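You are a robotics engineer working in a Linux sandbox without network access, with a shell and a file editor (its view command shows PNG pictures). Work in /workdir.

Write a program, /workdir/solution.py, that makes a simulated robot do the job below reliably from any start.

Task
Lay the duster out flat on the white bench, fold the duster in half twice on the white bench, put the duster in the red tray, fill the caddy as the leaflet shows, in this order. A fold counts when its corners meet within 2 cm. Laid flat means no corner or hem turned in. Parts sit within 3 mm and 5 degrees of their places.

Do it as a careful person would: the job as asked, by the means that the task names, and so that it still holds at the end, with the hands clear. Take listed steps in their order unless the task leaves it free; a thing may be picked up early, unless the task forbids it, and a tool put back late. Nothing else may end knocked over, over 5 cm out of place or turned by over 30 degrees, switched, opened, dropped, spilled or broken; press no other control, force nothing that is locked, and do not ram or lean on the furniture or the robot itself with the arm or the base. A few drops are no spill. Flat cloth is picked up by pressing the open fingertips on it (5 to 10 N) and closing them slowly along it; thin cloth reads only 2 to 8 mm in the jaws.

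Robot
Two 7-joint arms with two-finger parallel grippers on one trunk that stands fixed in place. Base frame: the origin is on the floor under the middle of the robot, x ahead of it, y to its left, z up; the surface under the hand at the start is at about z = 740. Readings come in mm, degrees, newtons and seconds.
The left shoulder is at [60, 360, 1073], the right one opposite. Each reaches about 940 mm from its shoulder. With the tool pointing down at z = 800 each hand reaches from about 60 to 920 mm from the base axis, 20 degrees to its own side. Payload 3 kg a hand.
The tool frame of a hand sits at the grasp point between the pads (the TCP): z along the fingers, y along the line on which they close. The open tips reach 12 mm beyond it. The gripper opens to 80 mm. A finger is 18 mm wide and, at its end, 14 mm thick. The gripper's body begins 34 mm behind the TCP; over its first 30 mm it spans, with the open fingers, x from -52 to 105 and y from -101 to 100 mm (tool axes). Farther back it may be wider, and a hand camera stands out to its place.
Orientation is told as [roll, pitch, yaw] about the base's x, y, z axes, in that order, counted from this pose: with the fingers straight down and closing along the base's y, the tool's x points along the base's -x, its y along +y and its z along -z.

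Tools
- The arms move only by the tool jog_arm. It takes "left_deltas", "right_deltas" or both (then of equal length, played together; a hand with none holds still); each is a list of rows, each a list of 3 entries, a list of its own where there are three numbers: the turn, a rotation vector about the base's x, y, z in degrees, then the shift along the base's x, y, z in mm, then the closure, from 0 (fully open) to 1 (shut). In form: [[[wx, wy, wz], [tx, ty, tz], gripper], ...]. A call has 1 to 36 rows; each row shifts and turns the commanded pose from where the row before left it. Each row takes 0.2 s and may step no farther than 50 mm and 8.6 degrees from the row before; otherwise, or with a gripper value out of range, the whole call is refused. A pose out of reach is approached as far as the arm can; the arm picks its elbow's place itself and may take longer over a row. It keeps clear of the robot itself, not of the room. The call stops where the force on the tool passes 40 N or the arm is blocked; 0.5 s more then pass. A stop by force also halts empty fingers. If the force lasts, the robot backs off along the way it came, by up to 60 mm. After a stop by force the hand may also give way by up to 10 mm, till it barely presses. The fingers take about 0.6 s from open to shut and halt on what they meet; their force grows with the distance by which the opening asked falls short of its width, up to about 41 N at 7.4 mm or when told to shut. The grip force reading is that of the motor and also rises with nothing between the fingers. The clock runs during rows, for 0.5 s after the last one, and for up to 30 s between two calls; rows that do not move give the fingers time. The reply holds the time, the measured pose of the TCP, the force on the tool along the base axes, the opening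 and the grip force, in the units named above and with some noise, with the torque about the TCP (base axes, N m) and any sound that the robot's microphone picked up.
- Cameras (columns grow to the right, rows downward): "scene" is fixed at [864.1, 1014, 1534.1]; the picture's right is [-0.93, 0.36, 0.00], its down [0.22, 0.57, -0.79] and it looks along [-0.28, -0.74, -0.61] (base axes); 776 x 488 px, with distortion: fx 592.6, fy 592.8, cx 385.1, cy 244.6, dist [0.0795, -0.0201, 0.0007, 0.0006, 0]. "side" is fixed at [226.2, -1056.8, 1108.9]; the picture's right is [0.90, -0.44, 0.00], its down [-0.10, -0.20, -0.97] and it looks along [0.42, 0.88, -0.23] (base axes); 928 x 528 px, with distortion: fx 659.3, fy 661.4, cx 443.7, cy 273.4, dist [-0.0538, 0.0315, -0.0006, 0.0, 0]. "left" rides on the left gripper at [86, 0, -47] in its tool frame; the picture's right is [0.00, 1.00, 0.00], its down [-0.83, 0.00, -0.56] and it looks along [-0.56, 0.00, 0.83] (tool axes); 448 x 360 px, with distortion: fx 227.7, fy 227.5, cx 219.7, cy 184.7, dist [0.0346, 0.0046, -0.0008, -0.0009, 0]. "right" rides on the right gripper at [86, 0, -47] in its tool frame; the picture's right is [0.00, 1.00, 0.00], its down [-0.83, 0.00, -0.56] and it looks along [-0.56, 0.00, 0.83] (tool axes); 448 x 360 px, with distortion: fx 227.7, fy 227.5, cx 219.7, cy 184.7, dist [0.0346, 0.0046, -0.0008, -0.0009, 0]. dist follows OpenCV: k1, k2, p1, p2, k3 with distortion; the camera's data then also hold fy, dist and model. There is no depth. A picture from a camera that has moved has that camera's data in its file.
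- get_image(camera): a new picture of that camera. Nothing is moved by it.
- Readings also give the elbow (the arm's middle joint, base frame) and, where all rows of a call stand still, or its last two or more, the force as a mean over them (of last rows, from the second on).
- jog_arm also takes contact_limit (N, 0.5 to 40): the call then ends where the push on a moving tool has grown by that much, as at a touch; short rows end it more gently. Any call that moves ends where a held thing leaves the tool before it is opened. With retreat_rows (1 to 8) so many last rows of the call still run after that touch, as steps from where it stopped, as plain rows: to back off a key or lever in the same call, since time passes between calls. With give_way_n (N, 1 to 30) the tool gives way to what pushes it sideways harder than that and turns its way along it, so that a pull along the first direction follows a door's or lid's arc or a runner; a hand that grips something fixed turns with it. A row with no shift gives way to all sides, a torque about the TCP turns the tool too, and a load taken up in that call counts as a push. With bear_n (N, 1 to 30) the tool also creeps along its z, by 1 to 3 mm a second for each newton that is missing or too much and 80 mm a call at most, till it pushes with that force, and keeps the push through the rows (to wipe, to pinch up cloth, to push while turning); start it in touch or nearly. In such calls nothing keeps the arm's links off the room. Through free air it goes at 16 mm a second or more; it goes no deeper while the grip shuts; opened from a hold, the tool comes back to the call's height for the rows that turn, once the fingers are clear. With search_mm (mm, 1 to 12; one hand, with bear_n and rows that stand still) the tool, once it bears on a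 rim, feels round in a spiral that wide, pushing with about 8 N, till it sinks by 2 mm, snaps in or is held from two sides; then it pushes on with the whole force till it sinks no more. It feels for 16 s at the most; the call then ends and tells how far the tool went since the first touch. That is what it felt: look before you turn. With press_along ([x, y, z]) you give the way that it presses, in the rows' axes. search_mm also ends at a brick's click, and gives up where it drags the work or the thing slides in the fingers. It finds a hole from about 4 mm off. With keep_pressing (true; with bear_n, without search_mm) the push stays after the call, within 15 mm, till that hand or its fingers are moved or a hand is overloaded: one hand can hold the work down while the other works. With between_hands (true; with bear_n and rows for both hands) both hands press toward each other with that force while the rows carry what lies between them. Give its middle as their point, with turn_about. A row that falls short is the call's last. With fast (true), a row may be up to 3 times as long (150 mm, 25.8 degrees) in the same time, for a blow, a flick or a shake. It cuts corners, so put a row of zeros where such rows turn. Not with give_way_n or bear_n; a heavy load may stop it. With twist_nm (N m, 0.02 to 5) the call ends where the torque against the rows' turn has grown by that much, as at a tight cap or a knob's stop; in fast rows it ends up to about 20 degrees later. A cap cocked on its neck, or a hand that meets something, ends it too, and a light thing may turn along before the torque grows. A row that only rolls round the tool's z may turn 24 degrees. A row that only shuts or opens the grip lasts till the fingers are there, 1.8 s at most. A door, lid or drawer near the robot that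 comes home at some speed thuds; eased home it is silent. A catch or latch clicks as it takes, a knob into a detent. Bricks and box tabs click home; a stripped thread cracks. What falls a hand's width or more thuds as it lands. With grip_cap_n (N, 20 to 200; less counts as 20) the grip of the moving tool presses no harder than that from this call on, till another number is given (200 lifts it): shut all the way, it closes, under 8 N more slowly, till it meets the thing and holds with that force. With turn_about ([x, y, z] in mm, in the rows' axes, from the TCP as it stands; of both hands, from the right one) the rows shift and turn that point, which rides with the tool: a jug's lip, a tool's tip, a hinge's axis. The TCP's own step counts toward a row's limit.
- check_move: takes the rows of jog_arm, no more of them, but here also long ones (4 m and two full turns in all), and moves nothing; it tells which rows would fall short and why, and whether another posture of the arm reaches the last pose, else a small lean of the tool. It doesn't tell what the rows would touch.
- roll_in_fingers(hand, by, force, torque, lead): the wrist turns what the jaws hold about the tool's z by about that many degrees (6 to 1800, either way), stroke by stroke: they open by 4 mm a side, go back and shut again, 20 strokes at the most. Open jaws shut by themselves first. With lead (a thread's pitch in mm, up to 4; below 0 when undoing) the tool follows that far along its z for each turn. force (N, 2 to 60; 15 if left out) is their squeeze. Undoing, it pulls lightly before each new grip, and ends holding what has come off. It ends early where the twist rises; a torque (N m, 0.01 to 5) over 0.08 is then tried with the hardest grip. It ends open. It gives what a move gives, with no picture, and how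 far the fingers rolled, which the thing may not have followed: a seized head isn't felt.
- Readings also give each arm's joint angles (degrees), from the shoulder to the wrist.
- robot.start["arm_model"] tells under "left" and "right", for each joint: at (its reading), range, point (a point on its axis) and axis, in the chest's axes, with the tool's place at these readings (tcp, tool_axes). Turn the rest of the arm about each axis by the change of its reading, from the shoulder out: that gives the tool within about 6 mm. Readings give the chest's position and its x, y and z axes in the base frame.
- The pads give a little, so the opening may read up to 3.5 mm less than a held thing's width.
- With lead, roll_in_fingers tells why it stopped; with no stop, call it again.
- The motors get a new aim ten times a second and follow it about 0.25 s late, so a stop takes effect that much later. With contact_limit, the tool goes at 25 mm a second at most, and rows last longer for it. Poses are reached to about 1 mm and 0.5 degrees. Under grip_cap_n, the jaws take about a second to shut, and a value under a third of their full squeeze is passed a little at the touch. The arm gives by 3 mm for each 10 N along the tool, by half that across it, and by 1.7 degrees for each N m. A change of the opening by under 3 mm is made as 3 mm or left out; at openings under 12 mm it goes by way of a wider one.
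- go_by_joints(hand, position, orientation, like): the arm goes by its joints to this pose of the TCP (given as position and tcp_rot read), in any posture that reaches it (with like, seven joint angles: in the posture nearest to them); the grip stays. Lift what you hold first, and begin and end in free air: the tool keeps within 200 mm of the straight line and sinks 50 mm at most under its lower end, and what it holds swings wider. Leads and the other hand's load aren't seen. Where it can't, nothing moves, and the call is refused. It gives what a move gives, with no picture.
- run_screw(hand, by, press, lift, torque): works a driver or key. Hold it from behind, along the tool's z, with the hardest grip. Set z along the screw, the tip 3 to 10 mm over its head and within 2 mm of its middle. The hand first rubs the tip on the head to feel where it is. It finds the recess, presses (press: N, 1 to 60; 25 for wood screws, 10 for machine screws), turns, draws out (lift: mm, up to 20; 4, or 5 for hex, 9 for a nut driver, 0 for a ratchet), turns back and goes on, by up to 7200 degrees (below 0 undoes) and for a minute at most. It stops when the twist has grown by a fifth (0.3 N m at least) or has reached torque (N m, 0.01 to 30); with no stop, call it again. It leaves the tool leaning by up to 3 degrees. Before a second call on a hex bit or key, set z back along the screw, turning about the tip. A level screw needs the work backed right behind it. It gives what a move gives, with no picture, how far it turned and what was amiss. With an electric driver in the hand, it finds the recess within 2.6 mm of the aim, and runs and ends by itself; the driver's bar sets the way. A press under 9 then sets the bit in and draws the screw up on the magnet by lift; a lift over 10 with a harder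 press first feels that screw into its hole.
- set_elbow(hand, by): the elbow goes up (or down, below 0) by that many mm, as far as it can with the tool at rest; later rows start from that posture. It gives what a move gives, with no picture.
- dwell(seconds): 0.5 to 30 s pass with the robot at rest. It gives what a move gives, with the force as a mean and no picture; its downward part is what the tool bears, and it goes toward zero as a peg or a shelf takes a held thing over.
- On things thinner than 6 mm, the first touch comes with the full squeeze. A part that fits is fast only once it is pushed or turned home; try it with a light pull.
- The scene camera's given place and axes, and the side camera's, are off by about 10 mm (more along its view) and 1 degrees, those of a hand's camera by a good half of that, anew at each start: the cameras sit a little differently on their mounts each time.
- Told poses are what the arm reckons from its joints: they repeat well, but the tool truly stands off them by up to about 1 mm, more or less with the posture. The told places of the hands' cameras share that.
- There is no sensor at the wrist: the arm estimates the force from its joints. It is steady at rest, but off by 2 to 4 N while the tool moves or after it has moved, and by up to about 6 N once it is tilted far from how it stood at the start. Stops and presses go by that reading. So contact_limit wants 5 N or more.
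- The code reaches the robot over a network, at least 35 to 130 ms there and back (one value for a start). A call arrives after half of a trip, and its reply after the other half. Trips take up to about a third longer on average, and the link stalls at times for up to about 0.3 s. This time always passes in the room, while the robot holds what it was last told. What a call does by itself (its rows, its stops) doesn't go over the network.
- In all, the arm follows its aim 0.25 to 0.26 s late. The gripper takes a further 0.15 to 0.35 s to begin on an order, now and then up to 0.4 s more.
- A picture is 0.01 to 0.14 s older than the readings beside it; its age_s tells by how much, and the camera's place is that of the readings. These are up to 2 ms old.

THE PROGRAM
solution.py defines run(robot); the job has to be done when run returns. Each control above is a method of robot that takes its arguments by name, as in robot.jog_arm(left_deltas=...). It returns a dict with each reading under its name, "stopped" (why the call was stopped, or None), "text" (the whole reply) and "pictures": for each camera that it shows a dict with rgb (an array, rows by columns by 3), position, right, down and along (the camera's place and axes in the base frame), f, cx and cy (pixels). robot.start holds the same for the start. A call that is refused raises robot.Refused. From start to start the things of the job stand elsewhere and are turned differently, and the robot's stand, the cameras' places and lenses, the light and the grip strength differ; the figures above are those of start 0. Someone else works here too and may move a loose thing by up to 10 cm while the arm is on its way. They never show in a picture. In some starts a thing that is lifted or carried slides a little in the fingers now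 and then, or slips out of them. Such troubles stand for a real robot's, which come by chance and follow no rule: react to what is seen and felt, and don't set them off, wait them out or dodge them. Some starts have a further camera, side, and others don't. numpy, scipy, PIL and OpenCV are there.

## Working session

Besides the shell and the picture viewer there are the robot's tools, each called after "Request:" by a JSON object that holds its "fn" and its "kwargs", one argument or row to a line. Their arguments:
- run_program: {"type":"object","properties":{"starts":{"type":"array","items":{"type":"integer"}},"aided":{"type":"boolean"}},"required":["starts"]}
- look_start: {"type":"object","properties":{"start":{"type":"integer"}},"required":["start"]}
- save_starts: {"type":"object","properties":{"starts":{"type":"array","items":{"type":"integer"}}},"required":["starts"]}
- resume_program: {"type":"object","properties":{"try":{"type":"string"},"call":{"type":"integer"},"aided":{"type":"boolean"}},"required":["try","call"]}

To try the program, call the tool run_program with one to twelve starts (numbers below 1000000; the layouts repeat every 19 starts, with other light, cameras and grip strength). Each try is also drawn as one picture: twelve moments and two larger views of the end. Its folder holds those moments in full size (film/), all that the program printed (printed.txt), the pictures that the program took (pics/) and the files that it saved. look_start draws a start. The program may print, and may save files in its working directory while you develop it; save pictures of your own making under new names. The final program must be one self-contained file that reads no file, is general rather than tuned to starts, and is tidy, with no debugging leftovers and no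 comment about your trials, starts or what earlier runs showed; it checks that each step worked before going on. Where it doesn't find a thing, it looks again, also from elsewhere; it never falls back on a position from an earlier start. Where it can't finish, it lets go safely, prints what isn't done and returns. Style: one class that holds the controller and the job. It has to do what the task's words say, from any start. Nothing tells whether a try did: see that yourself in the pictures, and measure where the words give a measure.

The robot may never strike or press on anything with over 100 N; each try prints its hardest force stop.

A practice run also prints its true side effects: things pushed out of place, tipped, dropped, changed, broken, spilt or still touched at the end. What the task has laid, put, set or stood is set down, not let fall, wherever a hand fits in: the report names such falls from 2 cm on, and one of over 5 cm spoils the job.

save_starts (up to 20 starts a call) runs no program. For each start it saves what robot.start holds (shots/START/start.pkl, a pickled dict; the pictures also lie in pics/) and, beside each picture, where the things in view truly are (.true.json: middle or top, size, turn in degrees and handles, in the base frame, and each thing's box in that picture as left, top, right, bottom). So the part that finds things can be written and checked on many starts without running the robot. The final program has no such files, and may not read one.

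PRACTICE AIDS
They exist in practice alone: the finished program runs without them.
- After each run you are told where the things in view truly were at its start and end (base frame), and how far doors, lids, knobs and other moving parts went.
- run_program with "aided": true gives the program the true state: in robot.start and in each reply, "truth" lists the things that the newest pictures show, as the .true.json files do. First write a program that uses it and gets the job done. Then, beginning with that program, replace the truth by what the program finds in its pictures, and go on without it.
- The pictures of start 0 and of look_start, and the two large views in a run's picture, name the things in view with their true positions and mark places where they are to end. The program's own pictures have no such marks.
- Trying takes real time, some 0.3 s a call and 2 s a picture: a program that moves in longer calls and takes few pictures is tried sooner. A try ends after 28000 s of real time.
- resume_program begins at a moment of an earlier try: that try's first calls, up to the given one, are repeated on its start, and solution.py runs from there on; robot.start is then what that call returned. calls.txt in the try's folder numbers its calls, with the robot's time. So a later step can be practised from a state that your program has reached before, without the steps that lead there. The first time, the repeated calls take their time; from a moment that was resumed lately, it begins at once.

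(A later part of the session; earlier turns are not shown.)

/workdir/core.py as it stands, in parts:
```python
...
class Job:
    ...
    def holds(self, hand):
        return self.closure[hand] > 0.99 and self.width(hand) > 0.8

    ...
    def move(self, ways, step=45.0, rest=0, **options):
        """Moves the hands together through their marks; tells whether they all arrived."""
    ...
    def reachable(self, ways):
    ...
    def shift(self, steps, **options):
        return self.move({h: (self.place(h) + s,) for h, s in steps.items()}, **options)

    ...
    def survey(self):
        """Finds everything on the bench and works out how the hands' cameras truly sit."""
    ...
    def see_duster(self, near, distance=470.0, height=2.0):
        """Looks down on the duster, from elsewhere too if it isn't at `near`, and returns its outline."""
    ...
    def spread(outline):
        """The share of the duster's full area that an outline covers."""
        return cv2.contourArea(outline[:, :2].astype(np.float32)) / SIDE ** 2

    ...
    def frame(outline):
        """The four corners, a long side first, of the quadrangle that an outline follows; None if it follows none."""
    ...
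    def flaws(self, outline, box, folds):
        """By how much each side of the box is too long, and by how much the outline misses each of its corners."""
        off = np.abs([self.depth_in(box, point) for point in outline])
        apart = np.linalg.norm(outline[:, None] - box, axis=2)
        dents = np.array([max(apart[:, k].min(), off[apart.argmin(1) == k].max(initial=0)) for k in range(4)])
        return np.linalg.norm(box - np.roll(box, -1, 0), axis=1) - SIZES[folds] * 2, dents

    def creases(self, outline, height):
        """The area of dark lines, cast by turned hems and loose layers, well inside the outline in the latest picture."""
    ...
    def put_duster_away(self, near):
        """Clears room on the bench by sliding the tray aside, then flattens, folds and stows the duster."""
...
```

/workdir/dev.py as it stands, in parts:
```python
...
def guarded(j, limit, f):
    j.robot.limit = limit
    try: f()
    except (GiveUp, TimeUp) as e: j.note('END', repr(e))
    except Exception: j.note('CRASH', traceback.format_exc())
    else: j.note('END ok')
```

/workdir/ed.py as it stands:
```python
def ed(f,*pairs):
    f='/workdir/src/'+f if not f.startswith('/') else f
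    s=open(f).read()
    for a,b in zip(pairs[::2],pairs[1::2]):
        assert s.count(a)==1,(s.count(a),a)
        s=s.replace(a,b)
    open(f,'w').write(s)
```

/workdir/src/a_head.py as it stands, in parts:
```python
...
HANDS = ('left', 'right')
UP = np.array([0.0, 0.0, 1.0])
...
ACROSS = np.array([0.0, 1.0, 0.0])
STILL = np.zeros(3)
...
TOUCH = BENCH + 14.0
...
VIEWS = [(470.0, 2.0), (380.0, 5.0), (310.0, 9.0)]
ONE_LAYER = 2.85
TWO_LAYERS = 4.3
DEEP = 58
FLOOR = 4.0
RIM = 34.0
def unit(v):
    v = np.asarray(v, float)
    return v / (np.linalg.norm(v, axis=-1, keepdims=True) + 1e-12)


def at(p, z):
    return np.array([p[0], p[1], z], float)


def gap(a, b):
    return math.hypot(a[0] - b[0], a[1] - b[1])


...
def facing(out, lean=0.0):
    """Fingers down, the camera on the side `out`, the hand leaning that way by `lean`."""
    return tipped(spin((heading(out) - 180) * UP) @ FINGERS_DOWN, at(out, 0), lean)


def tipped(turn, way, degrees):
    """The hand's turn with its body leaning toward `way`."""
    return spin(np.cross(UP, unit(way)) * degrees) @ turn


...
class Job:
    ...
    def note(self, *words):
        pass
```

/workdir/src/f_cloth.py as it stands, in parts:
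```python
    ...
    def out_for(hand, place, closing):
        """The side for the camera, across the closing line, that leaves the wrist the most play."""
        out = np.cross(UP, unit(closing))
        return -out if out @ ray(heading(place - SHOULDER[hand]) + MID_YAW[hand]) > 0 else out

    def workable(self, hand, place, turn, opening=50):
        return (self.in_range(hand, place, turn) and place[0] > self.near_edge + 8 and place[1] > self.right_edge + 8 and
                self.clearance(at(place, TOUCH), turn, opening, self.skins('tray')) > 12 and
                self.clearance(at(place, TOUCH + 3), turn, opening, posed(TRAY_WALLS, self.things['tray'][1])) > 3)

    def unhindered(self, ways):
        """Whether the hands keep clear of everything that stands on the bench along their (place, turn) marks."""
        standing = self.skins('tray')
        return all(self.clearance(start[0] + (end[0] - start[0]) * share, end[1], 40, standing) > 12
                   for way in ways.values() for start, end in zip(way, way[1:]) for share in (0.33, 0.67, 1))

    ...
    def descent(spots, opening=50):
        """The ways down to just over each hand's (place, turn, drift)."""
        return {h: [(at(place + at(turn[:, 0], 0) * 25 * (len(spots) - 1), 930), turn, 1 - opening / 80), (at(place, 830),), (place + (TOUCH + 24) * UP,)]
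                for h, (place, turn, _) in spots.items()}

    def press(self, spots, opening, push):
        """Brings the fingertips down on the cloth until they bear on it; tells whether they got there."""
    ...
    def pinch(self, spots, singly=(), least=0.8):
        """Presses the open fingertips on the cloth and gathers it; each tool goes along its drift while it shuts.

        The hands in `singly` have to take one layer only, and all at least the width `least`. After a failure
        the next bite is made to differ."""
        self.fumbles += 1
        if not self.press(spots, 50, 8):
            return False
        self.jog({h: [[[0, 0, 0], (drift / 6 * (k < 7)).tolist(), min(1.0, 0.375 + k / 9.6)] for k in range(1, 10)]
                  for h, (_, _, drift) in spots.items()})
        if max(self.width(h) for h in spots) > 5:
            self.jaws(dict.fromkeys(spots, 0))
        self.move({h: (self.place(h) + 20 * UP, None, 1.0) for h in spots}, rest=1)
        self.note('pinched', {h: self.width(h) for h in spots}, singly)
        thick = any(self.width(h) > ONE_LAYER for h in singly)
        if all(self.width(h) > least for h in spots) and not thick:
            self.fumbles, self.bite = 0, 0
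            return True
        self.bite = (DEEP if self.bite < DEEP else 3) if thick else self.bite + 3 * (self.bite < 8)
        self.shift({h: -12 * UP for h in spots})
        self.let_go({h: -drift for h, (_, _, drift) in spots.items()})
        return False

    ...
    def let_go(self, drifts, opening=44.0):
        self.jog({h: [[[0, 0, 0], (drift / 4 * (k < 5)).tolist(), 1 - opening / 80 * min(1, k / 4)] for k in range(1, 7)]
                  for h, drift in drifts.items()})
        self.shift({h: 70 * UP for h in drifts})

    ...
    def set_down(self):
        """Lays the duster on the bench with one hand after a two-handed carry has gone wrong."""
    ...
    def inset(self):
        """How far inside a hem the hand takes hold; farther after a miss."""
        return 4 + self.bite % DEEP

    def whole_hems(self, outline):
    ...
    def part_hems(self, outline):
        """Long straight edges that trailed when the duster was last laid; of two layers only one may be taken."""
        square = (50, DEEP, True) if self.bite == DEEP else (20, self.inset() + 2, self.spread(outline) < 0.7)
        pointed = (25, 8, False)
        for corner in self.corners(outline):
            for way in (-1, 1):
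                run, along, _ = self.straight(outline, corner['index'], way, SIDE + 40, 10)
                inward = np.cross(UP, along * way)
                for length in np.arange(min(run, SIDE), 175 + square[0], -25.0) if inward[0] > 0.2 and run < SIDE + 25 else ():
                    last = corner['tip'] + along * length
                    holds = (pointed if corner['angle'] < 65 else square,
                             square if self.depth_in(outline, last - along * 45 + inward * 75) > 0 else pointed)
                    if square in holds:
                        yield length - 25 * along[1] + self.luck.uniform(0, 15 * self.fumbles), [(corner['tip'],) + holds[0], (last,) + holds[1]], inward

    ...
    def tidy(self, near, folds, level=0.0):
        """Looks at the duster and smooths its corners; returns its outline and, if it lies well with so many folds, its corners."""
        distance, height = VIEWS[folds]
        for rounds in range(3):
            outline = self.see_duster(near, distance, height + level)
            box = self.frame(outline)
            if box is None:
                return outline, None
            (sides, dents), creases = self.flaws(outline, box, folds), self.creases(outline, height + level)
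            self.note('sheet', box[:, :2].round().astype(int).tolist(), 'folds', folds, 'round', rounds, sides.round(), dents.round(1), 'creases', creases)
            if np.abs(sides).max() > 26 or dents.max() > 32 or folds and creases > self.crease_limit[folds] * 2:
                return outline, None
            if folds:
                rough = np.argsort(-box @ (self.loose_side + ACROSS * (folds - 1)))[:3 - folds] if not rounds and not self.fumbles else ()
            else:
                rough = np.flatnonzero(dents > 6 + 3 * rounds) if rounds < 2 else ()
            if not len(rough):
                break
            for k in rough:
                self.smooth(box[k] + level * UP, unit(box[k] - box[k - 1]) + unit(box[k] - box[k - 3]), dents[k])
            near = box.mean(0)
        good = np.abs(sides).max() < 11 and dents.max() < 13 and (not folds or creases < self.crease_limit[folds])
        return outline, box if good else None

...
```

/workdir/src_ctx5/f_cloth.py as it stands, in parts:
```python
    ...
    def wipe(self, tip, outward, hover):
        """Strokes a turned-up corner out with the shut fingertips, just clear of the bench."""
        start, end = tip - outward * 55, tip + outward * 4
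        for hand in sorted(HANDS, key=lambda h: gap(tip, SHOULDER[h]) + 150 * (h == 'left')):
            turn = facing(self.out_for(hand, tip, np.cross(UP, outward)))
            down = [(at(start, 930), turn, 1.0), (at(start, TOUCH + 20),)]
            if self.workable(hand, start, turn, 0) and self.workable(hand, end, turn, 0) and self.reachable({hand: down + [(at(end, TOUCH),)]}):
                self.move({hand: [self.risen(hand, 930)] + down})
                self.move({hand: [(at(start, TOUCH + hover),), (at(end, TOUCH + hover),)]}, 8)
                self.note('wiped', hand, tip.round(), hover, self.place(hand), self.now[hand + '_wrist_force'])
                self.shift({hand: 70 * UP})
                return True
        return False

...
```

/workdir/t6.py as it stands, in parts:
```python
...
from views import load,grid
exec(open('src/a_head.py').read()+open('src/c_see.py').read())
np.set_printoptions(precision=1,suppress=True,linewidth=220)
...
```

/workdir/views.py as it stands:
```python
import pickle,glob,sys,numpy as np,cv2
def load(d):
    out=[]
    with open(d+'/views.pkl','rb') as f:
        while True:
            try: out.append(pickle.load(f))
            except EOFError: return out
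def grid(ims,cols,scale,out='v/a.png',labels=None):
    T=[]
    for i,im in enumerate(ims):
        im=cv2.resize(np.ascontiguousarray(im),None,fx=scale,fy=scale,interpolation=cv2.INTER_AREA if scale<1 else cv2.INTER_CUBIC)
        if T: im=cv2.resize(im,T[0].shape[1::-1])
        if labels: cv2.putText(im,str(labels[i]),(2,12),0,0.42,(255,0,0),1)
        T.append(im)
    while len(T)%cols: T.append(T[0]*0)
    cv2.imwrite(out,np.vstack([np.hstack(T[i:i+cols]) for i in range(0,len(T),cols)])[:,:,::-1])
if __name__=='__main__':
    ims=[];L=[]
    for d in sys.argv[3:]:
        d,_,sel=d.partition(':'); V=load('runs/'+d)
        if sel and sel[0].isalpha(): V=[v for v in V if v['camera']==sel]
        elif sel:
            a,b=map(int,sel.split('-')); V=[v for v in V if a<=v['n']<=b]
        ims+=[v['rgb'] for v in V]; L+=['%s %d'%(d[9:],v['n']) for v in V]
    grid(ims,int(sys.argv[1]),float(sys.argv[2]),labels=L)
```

```bash
cd /workdir; cat f1.py; cat seq2.py; cat top.py; grep -h "pinched" runs/023_*/log.txt | grep -c "" ; grep -h -A12 "DO edge" runs/023_*/log.txt | grep "DO edge\|pinched" | cut -c1-200 | head -100
```

```text
import sys, glob, re, ast, numpy as np
def lines(d):
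    L = [re.match(r'\[\s*(\d+)\s+([\d.]+)\|\s*(\d+)\] (.*)', l) for l in open(d + '/log.txt')]
    return [(int(m[1]), m[4]) for m in L if m]
def true(s): return np.array(ast.literal_eval(s[s.find('[['):s.find(']]') + 2]), float)
def unit(v): return v / np.linalg.norm(v)
if __name__ == '__main__':
  for d in sorted(sum((glob.glob('runs/' + g) for g in sys.argv[1].split(',')), [])):
    L = lines(d)
    for i, (n, s) in enumerate(L):
        if s.startswith('FOLDING 2'):
            nx = [t for _, t in L[i+1:] if t.startswith(('pinched', 'fold1', 'TRUE', 'spread'))]
            if not nx or not nx[0].startswith('pinched') or '0.0' in nx[0] or len(nx) < 2: continue
            A = true([t for _, t in L[:i] if t.startswith('TRUE')][-1]); f = [t for _, t in L[:i] if t.startswith('fold1')][-1]
            way = int(f.split()[1]); k = np.argsort(A[:, 0] * way); bot, top = k[:2], k[2:]
            bot = bot[np.argsort(-A[bot, 1])]; top = top[np.argsort(-A[top, 1])]
            u = unit((A[bot].sum(0) - A[top].sum(0)) * [1, 1, 0]); v = unit((A[bot[0]] - A[bot[1]]) * [1, 1, 0]); M = np.column_stack([u, v, [0, 0, 1]])
            out = '%s %3d %s | %s | %s bottom moved %s' % (d[5:8] + d[14:], n, f[6:], s[10:19], '/'.join(re.findall(r': ([\d.]+)', nx[0])), ((true(nx[1]) - A)[bot] @ M)[:, :2].round().astype(int).tolist())
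            for _, t in L[i+1:]:
                if t.startswith(('fold', 'spread', 'DO')) : break
                if t.startswith('TRUE'):
                    B = true(t); e = (B[top] - B[bot]) @ M * [[1, -1, 1], [1, 1, 1]]; out += '\n      over,in,up %s max2d %.0f' % (e.round().astype(int).tolist(), np.linalg.norm(e[:, :2], axis=1).max())
                if t.startswith('sheet'): out += '  ' + t[t.find(']]') + 3:][-62:]
            print(out)
import sys, glob, re
for d in sorted(glob.glob('runs/' + sys.argv[1])):
    out = []; 
    for l in open(d + '/log.txt'):
        m = re.match(r'\[\s*(\d+)\s+([\d.]+)\|\s*(\d+)\] (.*)', l)
        if not m: continue
        n, s = int(m[1]), m[4]
        if s.startswith('SETUP'): out.append(s[6:])
        elif s.startswith('TRUE'): out.append('%s' % s.split()[-1].replace('0.', '.'))
        elif s.startswith('draw_out'): out.append('D')
        elif s.startswith('DO'): out.append({'ends':'T','edge':'E','hem':'H'}[s.split()[1]])
        elif s.startswith('LAID ends') and 'flank True' in s: out.append('f')
        elif s.startswith('pinched'):
            w = [float(x) for x in re.findall(r': ([\d.]+)', s)]
            if min(w) < 0.8: out.append('x')
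            elif "['" in s and max(w) > 2.85: out.append('k')
        elif s.startswith('FOLDING'): out.append('F%s@%d' % (3 - int(s.split()[1]), n))
        elif s.startswith('PACKET'): out.append('<<P%s>>' % s.split()[2])
        elif s.startswith('set_down'): out.append('SD')
        elif s.startswith('STOWED') or s.startswith('END') or s.startswith('CRASH'): out.append(s[:40])
    print(d[5:], ' '.join(out)); print()
# top-down rectified views: python3 top.py cols px_per_mm run[:a-b] ...
import sys,numpy as np,cv2
from views import load,grid
exec(open('core.py').read())
J=Job.__new__(Job); J.mount={}
def rect(v,c=None,half=260,s=0.8,z=742):
    if c is None:
        c=np.array(v['truth']['duster']['centre'][:2])
    n=int(2*half*s); g=(np.arange(n)+.5)/s-half
    X=c[0]-g[:,None]+0*g[None]; Y=c[1]-g[None]+0*g[:,None]
    uv=J.project(v,np.stack([X,Y,X*0+z],-1),v.get('mount',np.zeros(6))).astype(np.float32)
    im=cv2.remap(v['rgb'],uv[...,0],uv[...,1],cv2.INTER_CUBIC)
    return im,(lambda p:(int((c[1]-p[1]+half)*s),int((c[0]-p[0]+half)*s)))
if __name__=='__main__':
    ims=[];L=[]
    for d in sys.argv[3:]:
        d,_,sel=d.partition(':'); V=load('runs/'+d)
        if sel:
            if '-' in sel: a,b=map(int,sel.split('-')); V=[v for v in V if a<=v['n']<=b]
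            else: V=[v for v in V if v['n'] in map(int,sel.split(','))]
        for v in V:
            if 'duster' not in v['truth']: continue
            im,f=rect(v,s=float(sys.argv[2]),half=230)
            for k,p in enumerate(v['truth']['duster']['own_corners']): cv2.circle(im,f(p),2,(255,0,0) if p[2]<746 else (0,0,255),-1)
            ims.append(im); L.append('%s %d'%(d[9:],v['n']))
    grid(ims,int(sys.argv[1]),1.0,labels=L)
384
[294 534.6|1734] DO edge 358 [([533.0, -54.0], 33.0, 6), ([530.0, -387.0], 33.0, 6)] lean 10
[300 546.5|1765] pinched {'left': 2.1, 'right': 2.1} ['left', 'right']
[308 562.4|1823] DO edge 353 [([524.0, -53.0], 16, 10), ([525.0, -381.0], 16, 10)] lean 10
[315 575.6|1861] pinched {'left': 2.8, 'right': 2.3} ['left', 'right']
[542 1016.0|3285] DO edge 355 [([346.0, -63.0], 33.0, 6), ([332.0, -392.0], 33.0, 6)] lean 10
[551 1031.0|3345] pinched {'left': 2.5, 'right': 2.3} ['left', 'right']
[ 94 166.1| 574] DO edge 327 [([451.0, -274.0], 33.0, 6), ([651.0, -508.0], 25, 8)] lean 10
[100 178.9| 602] pinched {'left': 3.0, 'right': 2.2} ['left']
[107 187.8| 626] DO edge 336 [([667.0, -38.0], 25, 8), ([449.0, -267.0], 50, 58)] lean 10
[114 200.4| 669] pinched {'left': 2.2, 'right': 4.1} ['right']
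[123 214.6| 706] DO edge 298 [([670.0, -57.0], 25, 8), ([526.0, -266.0], 33.0, 9)] lean 20
[130 230.4| 772] pinched {'left': 3.0, 'right': 6.7} ['right']
[137 237.8| 798] DO edge 273 [([473.0, -312.0], 50, 58), ([666.0, -489.0], 25, 8)] lean 20
[145 252.1| 840] pinched {'left': 3.0, 'right': 10.7} ['left']
[157 271.7| 893] pinched {'right': 3.3} ()
[202 373.5|1268] DO edge 277 [([429.0, -304.0], 21.0, 6), ([668.0, -421.0], 21.0, 6)] lean 10
[209 388.0|1310] pinched {'left': 2.6, 'right': 2.2} ['left', 'right']
[322 602.8|2019] DO edge 320 [([473.0, -302.0], 33.0, 10), ([676.0, -525.0], 25, 8)] lean 10
[330 621.6|2081] pinched {'left': 2.6, 'right': 2.6} ['left']
[433 827.7|2650] DO edge 234 [([635.0, -64.0], 21.0, 6), ([431.0, -205.0], 21.0, 6)] lean 10
[442 842.2|2697] pinched {'left': 1.9, 'right': 1.9} ['left', 'right']
[ 79 139.8| 555] DO edge 321 [([676.0, -96.0], 25, 8), ([475.0, -322.0], 33.0, 6)] lean 20
[ 86 151.7| 583] pinched {'left': 3.1, 'right': 2.5} ['right']
[ 97 174.6| 662] DO edge 277 [([419.0, -146.0], 16, 10), ([384.0, -446.0], 16, 10)] lean 20
[104 187.7| 695] pinched {'left': 2.0, 'right': 2.5} []
[ 81 159.0| 613] DO edge 321 [([636.0, -40.0], 25, 8), ([443.0, -272.0], 16, 6)] lean 10
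[ 89 175.2| 666] pinched {'left': 11.5, 'right': 2.4} ['right']
[202 405.0|1451] DO edge 358 [([348.0, -67.0], 16, 10), ([347.0, -400.0], 16, 10)] lean 10
[207 415.6|1482] pinched {'left': 1.9, 'right': 0.0} ['left', 'right']
[214 425.4|1514] DO edge 370 [([356.0, -66.0], 16, 15), ([348.0, -399.0], 16, 15)] lean 10
[219 436.6|1548] pinched {'left': 1.9, 'right': 3.6} ['left', 'right']
[226 446.3|1577] DO edge 369 [([355.0, -82.0], 50, 58), ([357.0, -396.0], 50, 58)] lean 10
[232 458.9|1617] pinched {'left': 3.1, 'right': 3.4} ['left', 'right']
[239 467.0|1645] DO edge 379 [([375.0, -80.0], 16, 13), ([367.0, -398.0], 16, 13)] lean 10
[245 479.4|1678] pinched {'left': 2.9, 'right': 1.9} ['left', 'right']
[252 489.1|1702] DO edge 389 [([378.0, -83.0], 50, 58), ([372.0, -405.0], 50, 58)] lean 10
[258 502.2|1746] pinched {'left': 2.2, 'right': 3.8} ['left', 'right']
[265 511.9|1778] DO edge 369 [([407.0, -76.0], 16, 13), ([398.0, -355.0], 16, 13)] lean 10
[272 526.6|1822] pinched {'left': 2.9, 'right': 2.4} ['left', 'right']
[286 550.0|1893] pinched {'right': 3.8} ()
[323 631.1|2180] DO edge 290 [([622.0, -30.0], 33.0, 10), ([430.0, -273.0], 33.0, 10)] lean 10
[332 649.5|2249] pinched {'left': 1.9, 'right': 2.4} ['left', 'right']
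[176 316.7|1003] DO edge 245 [([430.0, -45.0], 33.0, 6), ([409.0, -264.0], 33.0, 6)] lean 20
[181 327.4|1042] pinched {'left': 1.8, 'right': 2.1} ['left', 'right']
[402 774.7|2482] DO edge 295 [([512.0, -304.0], 21.0, 6), ([712.0, -497.0], 25, 8)] lean 20
[408 787.5|2510] pinched {'left': 2.1, 'right': 3.6} ['left']
[441 861.6|2740] DO edge 332 [([712.0, -63.0], 25, 8), ([492.0, -287.0], 33.0, 10)] lean 20
[449 878.5|2783] pinched {'left': 2.1, 'right': 4.4} ['right']
[456 886.2|2810] DO edge 338 [([477.0, -263.0], 50, 58), ([687.0, -497.0], 25, 8)] lean 20
[463 900.2|2861] pinched {'left': 3.9, 'right': 2.3} ['left']
[470 909.1|2883] DO edge 295 [([518.0, -247.0], 33.0, 13), ([667.0, -468.0], 33.0, 13)] lean 20
[476 921.4|2922] pinched {'left': 6.0, 'right': 1.8} ['left', 'right']
[483 930.4|2947] DO edge 222 [([526.0, -265.0], 50, 58), ([663.0, -454.0], 50, 58)] lean 20
[489 943.6|3009] pinched {'left': 4.4, 'right': 3.6} ['left', 'right']
[502 965.2|3085] pinched {'right': 4.4} ()
[112 216.0| 766] DO edge 256 [([488.0, -304.0], 21.0, 6), ([629.0, -493.0], 21.0, 6)] lean 20
[119 230.3| 805] pinched {'left': 1.8, 'right': 1.8} ['left', 'right']
[307 608.8|2057] DO edge 337 [([501.0, -37.0], 21.0, 10), ([501.0, -349.0], 21.0, 10)] lean 10
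[313 621.1|2089] pinched {'left': 1.8, 'right': 2.4} ['left', 'right']
[492 981.0|3287] DO edge 331 [([669.0, -53.0], 25, 8), ([461.0, -286.0], 33.0, 10)] lean 10
[499 994.6|3339] pinched {'left': 3.9, 'right': 2.4} ['right']
[136 259.6| 875] DO edge 237 [([455.0, -299.0], 21.0, 10), ([620.0, -445.0], 21.0, 10)] lean 20
[142 273.0| 909] pinched {'left': 2.5, 'right': 2.5} ['left', 'right']
[153 297.7|1016] DO edge 262 [([396.0, -148.0], 16, 6), ([657.0, -89.0], 16, 6)] lean 10
[159 312.6|1066] pinched {'left': 2.4, 'right': 2.6} ['left', 'right']
[422 844.2|2932] DO edge 350 [([647.0, -61.0], 25, 8), ([424.0, -306.0], 33.0, 10)] lean 10
[432 862.0|2989] pinched {'left': 2.9, 'right': 2.5} ['right']
[294 558.8|1847] DO edge 286 [([499.0, -270.0], 33.0, 6), ([683.0, -465.0], 33.0, 6)] lean 20
[299 570.5|1873] pinched {'left': 2.4, 'right': 2.4} ['left', 'right']
[408 785.4|2559] DO edge 306 [([717.0, -14.0], 25, 8), ([550.0, -246.0], 16, 6)] lean 20
[415 797.0|2589] pinched {'left': 2.8, 'right': 2.8} ['right']
[451 869.6|2804] DO edge 358 [([619.0, -43.0], 21.0, 6), ([580.0, -374.0], 21.0, 6)] lean 20
[456 880.4|2847] pinched {'left': 2.8, 'right': 3.8} ['left', 'right']
[463 888.1|2873] DO edge 370 [([624.0, -45.0], 50, 58), ([583.0, -375.0], 50, 58)] lean 20
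[468 899.5|2915] pinched {'left': 2.4, 'right': 2.4} ['left', 'right']
[ 80 150.6| 574] DO edge 337 [([641.0, -75.0], 25, 8), ([412.0, -298.0], 21.0, 10)] lean 10
[ 90 169.0| 617] pinched {'left': 12.0, 'right': 0.0} ['right']
[ 99 183.8| 649] DO edge 339 [([644.0, -85.0], 25, 8), ([419.0, -298.0], 21.0, 15)] lean 10
[105 196.1| 687] pinched {'left': 2.8, 'right': 2.8} ['right']
[159 311.8|1060] DO edge 358 [([503.0, -92.0], 16, 10), ([521.0, -424.0], 16, 10)] lean 10
[165 323.8|1101] pinched {'left': 2.8, 'right': 0.0} ['left', 'right']
[172 331.7|1127] DO edge 359 [([516.0, -88.0], 16, 15), ([520.0, -420.0], 16, 15)] lean 10
[179 344.8|1174] pinched {'left': 2.8, 'right': 2.4} ['left', 'right']
[187 360.3|1246] DO edge 351 [([521.0, -72.0], 21.0, 10), ([492.0, -397.0], 21.0, 10)] lean 10
[192 371.5|1278] pinched {'left': 2.0, 'right': 2.6} ['left', 'right']
[233 454.1|1555] DO edge 339 [([376.0, -85.0], 21.0, 10), ([374.0, -399.0], 21.0, 10)] lean 10
[239 466.8|1588] pinched {'left': 2.6, 'right': 2.0} []
[405 799.7|2588] DO edge 289 [([322.0, -129.0], 33.0, 10), ([342.0, -443.0], 33.0, 10)] lean 10
[412 812.7|2625] pinched {'left': 2.6, 'right': 3.0} []
[338 623.9|2097] DO edge 297 [([706.0, -73.0], 25, 8), ([478.0, -289.0], 16, 10)] lean 20
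[346 638.4|2138] pinched {'left': 3.7, 'right': 2.6} ['right']
[514 973.0|3266] DO edge 338 [([521.0, -262.0], 33.0, 6), ([704.0, -522.0], 25, 8)] lean 20
[521 988.1|3315] pinched {'left': 2.2, 'right': 1.9} ['left']
[ 80 145.7| 475] DO edge 282 [([494.0, -280.0], 16, 10), ([677.0, -520.0], 25, 8)] lean 10
[ 88 160.1| 508] pinched {'left': 2.6, 'right': 1.9} ['left']
```

```bash
cd /workdir; python3 seq2.py '023_*' | grep -v '^$' | cut -c1-420; grep -h -o "passed its limit[^|]*" runs/024_start40/calls.txt | head -3; tail -5 runs/024_start40/printed.txt
```

```text
023_start57 18 28 .28 D .34 D x .35 D x .35 D x .36 D x .36 D x .36 D .3 D .42 T f .81 H .99 F1@176 .49 F2@192 .31 <<P195>> D .32 D .37 T f .95 H .9 H .99 F1@280 .47 E .5 E .61 H .97 F1@338 x .99 F1@357 .5 F2@373 .23 <<P121>> D .24 D .28 T .3 D .47 T .61 H .99 H .97 H .98 H .98 F1@526 .48 E END TimeUp()
023_start58 40 40 .21 D .43 D x .43 D .45 T .5 E k .5 E k .43 E k .42 E k .39 D .34 D .47 T f .65 E .97 H .99 F1@231 .52 F2@244 .27 <<P18>> .27 D .3 D x .29 D .45 T .47 E .53 T .41 D .23 D .44 T f .8 H .99 H .99 H .97 H .97 H .96 H .97 H .96 H END TimeUp()
023_start59 40 40 .24 D .21 D .33 T f .68 H .91 H 1.0 F1@112 F1@113 x .94 H .91 H .97 H .91 H 1.0 F1@190 F1@191 x .98 H .89 H 1.0 H .91 H .98 H .9 H x .87 H .98 F1@322 .52 F2@335 .27 <<P25>> .27 D .22 D .23 D .27 D .4 T .47 E .93 H .98 F1@465 .48 F2@478 .25 <<P66>> .25 D .16 D END TimeUp()
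023_start60 40 40 .24 D .29 D .38 T f .46 E k .83 E .98 H x .95 H .99 F1@145 F1@146 .52 F2@159 .26 <<P132>> .26 D .22 D .34 T x .36 T x .38 T x .39 T f .79 H .92 H .97 H .96 H .97 H .96 H .98 H .97 H x .95 H .95 H .98 H .96 H .94 H .97 H .94 H .99 H .97 H .95 H END TimeUp()
023_start61 40 40 .25 D .31 D .33 T .51 E k .83 H .9 H .89 H .91 H .96 H .9 H .99 F1@186 .48 E x .47 E k .46 E k .44 E k .44 E k .41 E k .44 D .41 D .44 T .54 E .89 H 1.0 F1@358 .5 F2@375 .27 <<P35>> .27 D .16 D .2 D x .22 D .31 T .27 D END TimeUp()
023_start62 40 40 .23 D .28 D x .3 D .41 T f .78 H .99 H x .97 H .9 H .99 F1@162 .49 E .84 H x .82 H .97 H x .94 H .98 F1@247 F1@248 .51 F2@261 .26 <<P35>> .26 D .17 D .27 D .2 D .27 D .44 T x .44 T x .45 T .43 E k .68 T f .47 E k .46 E k .4 E k .41 E k .35 D .21 D .37 END TimeUp()
023_start63 18 28 .26 D .37 D .37 T f .27 D .33 T .43 E .97 H .9 H .98 H .91 H .97 H x .96 H .98 H 1.0 F1@227 .49 F2@244 .25 <<P96>> .25 D .2 D .33 T .52 E .98 H .98 H .88 H .98 H .96 H .95 H .98 F1@407 .51 F2@420 .33 <<P213>> D .33 D x .33 D .42 T .48 E k END TimeUp()
023_start64 40 40 .31 D x .3 D .38 T f .72 H SD .36 D .43 T .43 E .59 E .74 H .96 F1@182 .5 F2@198 .27 <<P106>> .27 D .26 D .24 D .29 T .35 D .43 D .42 T f .59 H .98 F1@339 .51 F2@356 .26 <<P63>> .26 D .19 D .43 T .47 E k .87 H .88 H SD END TimeUp()
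023_start65 40 40 .23 D .34 D x .34 D .38 T f .75 H .98 H .97 F1@119 .51 F2@132 .25 <<P103>> .25 D .21 D .32 T .31 D x .31 D .32 D .27 D x .27 D .57 T x .55 T .45 E .97 H x .96 H 1.0 F1@333 F1@334 F1@335 .5 F2@349 .32 <<P216>> D .34 D .35 T .43 E .9 H .99 F1@436 .48 E k .48 E .7 H .98 H .99 F1@503 .5 F2@519 .27 <<P69>> .27 D END TimeUp()
023_start66 40 40 .27 D .35 D .35 T .56 E x .56 E .88 H .97 H .99 F1@145 .46 E x .47 E .51 E .98 H .9 H .87 E .99 H .89 H .95 H .93 H .99 H .97 H .98 H .95 H 1.0 H .98 H .98 E .89 H .92 H .89 H .89 H .9 H x .86 H .87 H END TimeUp()
023_start67 18 28 .28 D .45 D .45 T f .78 H .98 H .99 F1@122 F1@123 H .99 F1@139 x .93 H .96 H .89 H 1.0 F1@197 .51 F2@210 .26 <<P19>> .26 D .17 D x .17 D x .17 D x .17 D .28 D .54 T .49 E k .87 H .89 H .9 H .88 H .99 F1@417 .49 F2@430 .26 <<P23>> .26 D .16 D .36 T x .35 T f .48 E END TimeUp()
023_start68 40 40 .3 D x .31 D .37 T .39 E .81 H .99 F1@110 x .97 H .99 F1@137 .51 F2@150 .29 <<P189>> D .39 D x .38 D .4 T .38 D .25 D .34 T f .67 H .99 H x .96 H .98 H .96 H .99 H .97 H .96 H .98 H .96 H .97 H .94 H .94 H x .95 H .97 H .96 H .97 H .97 H .97 H .95 H END TimeUp()
```

```bash
cd /workdir; python3 f1.py '023_*,024_*' | cut -c1-200
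```

```text
02357 176 1 55 8 True | tilt 15.0 | 2.1/1.8 bottom moved [[-10, 0], [3, -1]]
      over,in,up [[5, 6, 3], [21, 21, 8]] max2d 30  [327. 162. 335. 164.] stray 10.2 cut 10.6
02357 280 -1 35 8 True | tilt 0.0  | 2.3/2.3 bottom moved [[-13, 5], [-2, 3]]
      over,in,up [[-11, 7, 5], [-40, -3, 6]] max2d 40  [336. 157. 332. 148.] stray 6.9 cut 7.7
02357 357 -1 35 13 True | tilt 0.0  | 2.3/2.3 bottom moved [[-4, 0], [5, 2]]
      over,in,up [[-45, -1, -4], [-44, 1, 0]] max2d 45  [335. 160. 336. 162.] stray 3.4 cut 3.2
02357 526 1 13 4 True | tilt 0.0  | 2.3/1.8 bottom moved [[-4, 1], [-6, -2]]
      over,in,up [[-3, -3, 25], [11, 5, 12]] max2d 12  [332. 168. 338. 148.] stray 4.8 cut 6.2
02358 231 -1 13 4 True | tilt 0.0  | 1.9/1.9 bottom moved [[-3, 2], [3, -2]]
      over,in,up [[-13, -2, 17], [-10, 5, 0]] max2d 13  [337. 165. 329. 165.] stray 4.6 cut 6.6
02359 322 1 13 4 True | tilt 0.0  | 1.9/1.8 bottom moved [[-4, -1], [-4, -3]]
      over,in,up [[-6, 9, 7], [-8, 4, 2]] max2d 11  [330. 166. 337. 165.] stray 4.0 cut 2.8
02359 465 -1 13 8 True | tilt 0.0  | 2.2/2.2 bottom moved [[-4, 5], [0, -2]]
      over,in,up [[-39, 3, 1], [-37, 0, 9]] max2d 39  [341. 161. 324. 160.] stray 5.5 cut 6.7
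02360 146 1 13 4 True | tilt 0.0  | 1.8/2.0 bottom moved [[5, -1], [-7, -1]]
      over,in,up [[-5, 10, 2], [-3, 1, 3]] max2d 11  [327. 163. 337. 162.] stray 5.8 cut 8.2
02361 186 1 55 8 True | tilt 15.0 | 1.9/2.2 bottom moved [[-8, 3], [9, 5]]
      over,in,up [[8, 16, 10], [-55, 16, 20]] max2d 57  [329. 148. 340. 157.] stray 5.7 cut 2.9
02361 358 -1 35 4 True | tilt 0.0  | 1.9/2.2 bottom moved [[-6, -8], [-18, -13]]
      over,in,up [[-4, 0, 10], [19, 19, 11]] max2d 27  [332. 158. 338. 167.] stray 9.9 cut 13.0
02362 162 1 13 4 True | tilt 0.0  | 1.8/2.1 bottom moved [[5, -3], [-8, 1]]
      over,in,up [[-9, -2, 5], [19, 12, 1]] max2d 22  [330. 173. 341. 148.] stray 7.4 cut 9.9
02362 248 -1 13 8 True | tilt 0.0  | 1.8/1.8 bottom moved [[-1, 3], [1, -4]]
      over,in,up [[-16, 1, -3], [-24, 2, 20]] max2d 24  [341. 165. 326. 169.] stray 4.7 cut 4.8
02363 227 1 13 4 True | tilt 15.0 | 2.4/1.5 bottom moved [[-7, 4], [-5, 3]]
      over,in,up [[9, -1, 11], [-9, 10, 4]] max2d 13  [337. 158. 325. 160.] stray 6.2 cut 3.5
02363 407 -1 13 4 True | tilt 15.0 | 1.8/1.8 bottom moved [[-9, 7], [1, 3]]
      over,in,up [[-6, 24, -4], [-11, -4, -8]] max2d 25  [336. 167. 329. 162.] stray 3.4 cut 2.7
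02364 182 1 13 8 True | tilt 0.0  | 12.1/2.4 bottom moved [[-5, 3], [14, -3]]
      over,in,up [[5, 20, 13], [-1, -10, 1]] max2d 20  [330. 155. 329. 170.] stray 5.5 cut 6.6
02364 339 -1 35 8 True | tilt 0.0  | 2.2/1.9 bottom moved [[-2, 2], [-6, -7]]
      over,in,up [[-19, 3, 4], [-18, 18, -3]] max2d 26  [339. 168. 327. 172.] stray 4.9 cut 3.5
02365 119 1 13 8 True | tilt 15.0 | 1.8/1.8 bottom moved [[8, -2], [-4, -1]]
      over,in,up [[-18, 2, 5], [-14, 2, 2]] max2d 18  [328. 166. 339. 168.] stray 5.2 cut 2.4
02365 335 1 13 4 True | tilt 15.0 | 1.8/2.4 bottom moved [[-3, -4], [-7, -2]]
      over,in,up [[-26, 9, 12], [5, 7, 6]] max2d 27  [328. 163. 330. 163.] stray 4.3 cut 2.6
02365 436 -1 13 8 True | tilt 0.0  | 2.4/2.1 bottom moved [[-1, 0], [-4, -3]]
      over,in,up [[-30, -2, 14], [-55, 16, 26]] max2d 57  [337. 166. 329. 149.] stray 5.1 cut 6.7
02365 503 1 13 8 True | tilt 0.0  | 8.8/2.4 bottom moved [[1, -2], [-1, 0]]
      over,in,up [[-56, 2, 19], [-50, 16, 13]] max2d 56  [329. 163. 334. 159.] stray 3.5 cut 4.0
02366 145 -1 13 8 True | tilt 0.0  | 2.6/3.2 bottom moved [[0, 0], [3, -3]]
      over,in,up [[-37, 12, 4], [-53, 12, 11]] max2d 54  [330. 144. 331. 162.] stray 4.4 cut 7.0
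02367 197 1 13 8 True | tilt 15.0 | 2.2/2.6 bottom moved [[-9, 3], [-5, 1]]
      over,in,up [[-10, 3, 16], [-10, 2, 15]] max2d 11  [334. 165. 334. 163.] stray 2.6 cut 4.0
02367 417 -1 55 4 True | tilt 0.0  | 2.2/2.2 bottom moved [[-5, 4], [-6, -4]]
      over,in,up [[11, 7, 14], [0, 7, 22]] max2d 13  [338. 157. 324. 167.] stray 5.6 cut 3.4
02368 137 -1 35 4 True | tilt 0.0  | 1.9/2.4 bottom moved [[-4, 3], [0, 0]]
      over,in,up [[3, 13, 6], [-1, 2, 4]] max2d 13  [335. 163. 331. 163.] stray 5.0 cut 7.3
02440  30 1 13 4 lean 10 | tilt 15.0 | 2.2/1.7 bottom moved [[-15, 9], [-9, 7]]
      over,in,up [[-6, 24, 11], [-3, 6, 2]] max2d 25  olds 1 round 0 [-2.  1.  3. -7.] [2.8 2.4 3.5 5.4] creases 863
```

```bash
cd /workdir; cp -r src src_ctx8
python3 - <<'E'
from ed import ed
ed('a_head.py', "ONE_LAYER = 2.85", "ONE_LAYER = 3.05", "DEEP = 58\n", "")
ed('f_cloth.py',
"""        self.bite = (DEEP if self.bite < DEEP else 3) if thick else self.bite + 3 * (self.bite < 8)
""", """        self.bite += 3 * (self.bite < 8)
        self.stale += thick
""",
"""        return 4 + self.bite % DEEP
""", """        return 4 + self.bite
""",
"""        square = (50, DEEP, True) if self.bite == DEEP else (20, self.inset() + 2, self.spread(outline) < 0.7)
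        pointed = (25, 8, False)
""", """        square, pointed = (20, self.inset() + 2, self.spread(outline) < 0.7), (25, 8, False)
""",
"""            if np.abs(sides).max() > 26 or dents.max() > 32 or folds and creases > self.crease_limit[folds] * 2:
""", """            if np.abs(sides).max() > 26 or dents.max() > 32:
""")
E
grep -n "DEEP" src/*.py
cat > e20.py <<'E'

LOW = ((190, 820), (90, 815), (20, 795), (0, 774))
HIGH = ((250, 850), (170, 868), (110, 860), (60, 835), (20, 798), (0, 774))
TALL = ((250, 880), (150, 905), (105, 885), (55, 835), (15, 792), (0, 772))
class Exp(Dev):
    short = (25, 22)
    def corners_now(j):
        return np.array(j.T['duster']['own_corners'], float)
    def error(j, folds):
        c = j.corners_now()[:, :2]; d = np.linalg.norm(c[:, None] - c, axis=2)
        return d.max() if folds == 2 else (d + 999 * np.eye(4)).min(1).max()
    def vary(j):
        r = j.rng
        if j.fumbles: return
        j.deeper, j.dip = int(r.choice([8, 12])), float(r.choice([0, 2]))
        j.tilt = float(r.choice([0, 15, 15]))
        j.spine = int(r.choice([4, 12]))
        j.stow_route = [LOW, HIGH, HIGH, TALL][r.integers(4)]
        j.taut = bool(r.random() < 0.5)
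    def after(j, what):
        j.robot.get_image(camera='right'); j.note(what, j.corners_now().astype(int).tolist())
    def smooth(j, *a):
        super().smooth(*a); j.after('AFTER')
    def fold(j, spots, goals, tilt, least=0.8):
        if len(spots) == 1 or not j.taut:
            j.before = j.corners_now()
            return super().fold(spots, goals, tilt, min(least, 3.6))
        def arc(hand, start):
            way = goals[hand] - at(start, 0)
            return [(at(start + way * share, TOUCH + rise), tipped(spots[hand][1], way, tilt * max(0.0, 2 * share - 1))) for share, rise in j.arc]
        arcs = {h: arc(h, spots[h][0]) for h in spots}
        if not j.unhindered(arcs) or not j.reachable({h: down + arcs[h] for h, down in j.descent(spots).items()}):
            return False
        j.note('FOLDING', len(spots), 'tilt', tilt, {h: g[:2].round().tolist() for h, g in goals.items()})
        j.before = j.corners_now()
        if j.pinch(spots, least=least):
            starts = {h: j.place(h) for h in spots}
            j.move({h: arc(h, starts[h])[:1] for h in spots}, 22, rest=2)
            span, out = gap(j.place('left'), j.place('right')), unit(at(j.place('left') - j.place('right'), 0))
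            f0 = [j.now[h + '_wrist_force'] for h in HANDS]
            j.shift({'left': out * 14, 'right': -out * 14}, step=2, contact_limit=5)
            more = gap(j.place('left'), j.place('right')) - span
            j.note('TAUT', round(more, 1), f0, [j.now[h + '_wrist_force'] for h in HANDS])
            for h, s in zip(HANDS, (1, -1)):
                goals[h] = goals[h] + out * s * max(0, more - 3) / 2; starts[h] = starts[h] + out * s * max(0, more - 3) / 2
            if j.move({h: arc(h, starts[h])[1:] for h in spots}, 22) and all(j.holds(h) for h in spots):
                j.let_go({h: unit(drift) * 8 for h, (_, _, drift) in spots.items()}, 36)
            else:
                j.set_down()
        return True
    def nudge(j, corner, middle, by):
        place = at(corner, 0) + unit(at(middle - corner, 0)) * 38
        push = float(j.rng.choice([3, 6]))
        spots = {'right': (place, facing(j.out_for('right', place, ACROSS)), STILL)}
        if j.workable('right', *spots['right'][:2], 0) and j.reachable(j.descent(spots, 0)):
            j.note('nudge', corner.round(), by[:2].round(), push)
            if j.press(spots, 0, push): j.shift({'right': at(by, 0)}, step=4, rest=1)
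            j.shift({'right': 60 * UP}); j.after('NUDGED')
    def tidy(j, near, folds, level=0.0):
        outline, box = super().tidy(near, folds, level)
        if not folds: return outline, box
        e = j.error(folds); j.note('VERDICT', folds, level, box is not None, 'true %.0f' % e, 'fumbles', j.fumbles)
        if 11 < e < 45 and not j.fumbles and j.frame(outline) is not None:
            c, b = j.corners_now(), getattr(j, 'before', None); done = False
            if folds == 1:
                moved = np.argsort(np.linalg.norm(c - b, axis=1))
                for k in moved[2:]:
                    o = min(moved[:2], key=lambda m: gap(c[m], c[k]))
                    if gap(c[o], c[k]) > 11: j.nudge(c[k], outline.mean(0), c[o] - c[k]); done = True
            elif not level:
                moved = np.argsort(np.linalg.norm(c - b, axis=1)); by = c[moved[:2]].mean(0) - c[moved[2:]].mean(0)
                if gap(by, STILL) > 9: j.nudge(c[moved[2:]].mean(0), outline.mean(0), by); done = True
            if done:
                distance, height = VIEWS[folds]
                outline = j.see_duster(outline.mean(0), distance, height + level); box = j.frame(outline)
                if box is not None:
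                    sides, dents = j.flaws(outline, box, folds)
                    j.note('sheet', box[:, :2].round().astype(int).tolist(), 'folds', folds, 'round', 9, sides.round(), dents.round(1), 'creases', j.creases(outline, height + level))
                e = j.error(folds); j.note('VERDICT', folds, level, 'nudged', 'true %.0f' % e)
        return outline, j.frame(outline) if e < (27, 34)[folds - 1] else None
    def stow(j, packet):
        j.note('STOWED', super().stow(packet))
        return False
def run(robot):
    j = Exp(robot)
    guarded(j, 3500, lambda: j.put_duster_away(j.survey().mean(0)))
E
./mk.sh e20.py; cat t14.py | head -60
```

```text
import pickle, glob, numpy as np, traceback
exec(open('core.py').read()); exec(open('mounts_dev.py').read()); exec(open('dev.py').read()); exec(open('e18.py').read())
st = pickle.load(open('shots/0/start.pkl','rb'))
class Fake:
    Refused = ValueError
    def __init__(s): s.start = dict(st); s.now = dict(st); s.now['stopped']=None; s.now['text']=''
    def check_move(s, **k): return {'text': 'ok'}
    def jog_arm(s, **k):
        n = dict(s.now)
        for h in HANDS:
            for w, t, g in k.get(h + '_deltas', []):
                assert np.linalg.norm(t) <= 50.01 and np.linalg.norm(w) <= 8.61 and 0 <= g <= 1, (w, t, g)
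                n[h+'_position'] = (np.array(n[h+'_position']) + t).tolist()
                R = spin(w) @ Rotation.from_euler('xyz', n[h+'_tcp_rot'], degrees=True).as_matrix()
                n[h+'_tcp_rot'] = Rotation.from_matrix(R).as_euler('xyz', degrees=True).tolist()
                n[h+'_grip_width'] = max(2.1, 80 * (1 - g))
        s.now = n; return n
def load(p):
    out = []
    with open(p, 'rb') as f:
        while True:
            try: out.append(pickle.load(f))
            except EOFError: return out
cnt = {}
for d in sorted(glob.glob('runs/020_start*'))[:12:2]:
    vs = [v for v in load(d + '/views.pkl') if v['camera'] == 'right'][7:]
    j = Exp(Fake()); j.setup(); j.count = 0
    logs = []
    j.note = lambda *a: logs.append(a) if a else None
    T = vs[0]['truth']; j.T.update(T); B = T['white bench_top']['top']; j.near_edge, j.right_edge = B[0] - 340, B[1] - 590
    j.things['tray'] = TRAY, np.array([min(j.near_edge + 557, 955), j.right_edge + 147, 0]); j.things['caddy'] = CADDY, j.true('caddy')
    j.parking = j.things['tray'][1].copy()
    j.zone = np.array([min(max(j.near_edge + 185, 520), min(j.near_edge + 557, 955) - 318), -220, 0])
    for v in vs:
        j.mount['right'] = v['mount']
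        o = j.patch(j.toned(v), j.yellow, 2.0)
        if o is None: continue
        j.vary(); j.fumbles = 0
        try:
            j.open_up(o)
            s = j.sheet(o, *SHAPES[0])
            if s is not None: j.first_fold(s)
            s = j.sheet(o, *SHAPES[1])
            if s is not None: j.second_fold(s)
            s = j.sheet(o, *SHAPES[2])
            if s is not None: j.draw_in(s)
        except Exception: traceback.print_exc()
    print(d, ' '.join((a[1] if a[0]=='DO' else a[0]) for a in logs if a[0] in ('DO','draw_out','fold1','fold2')))
```

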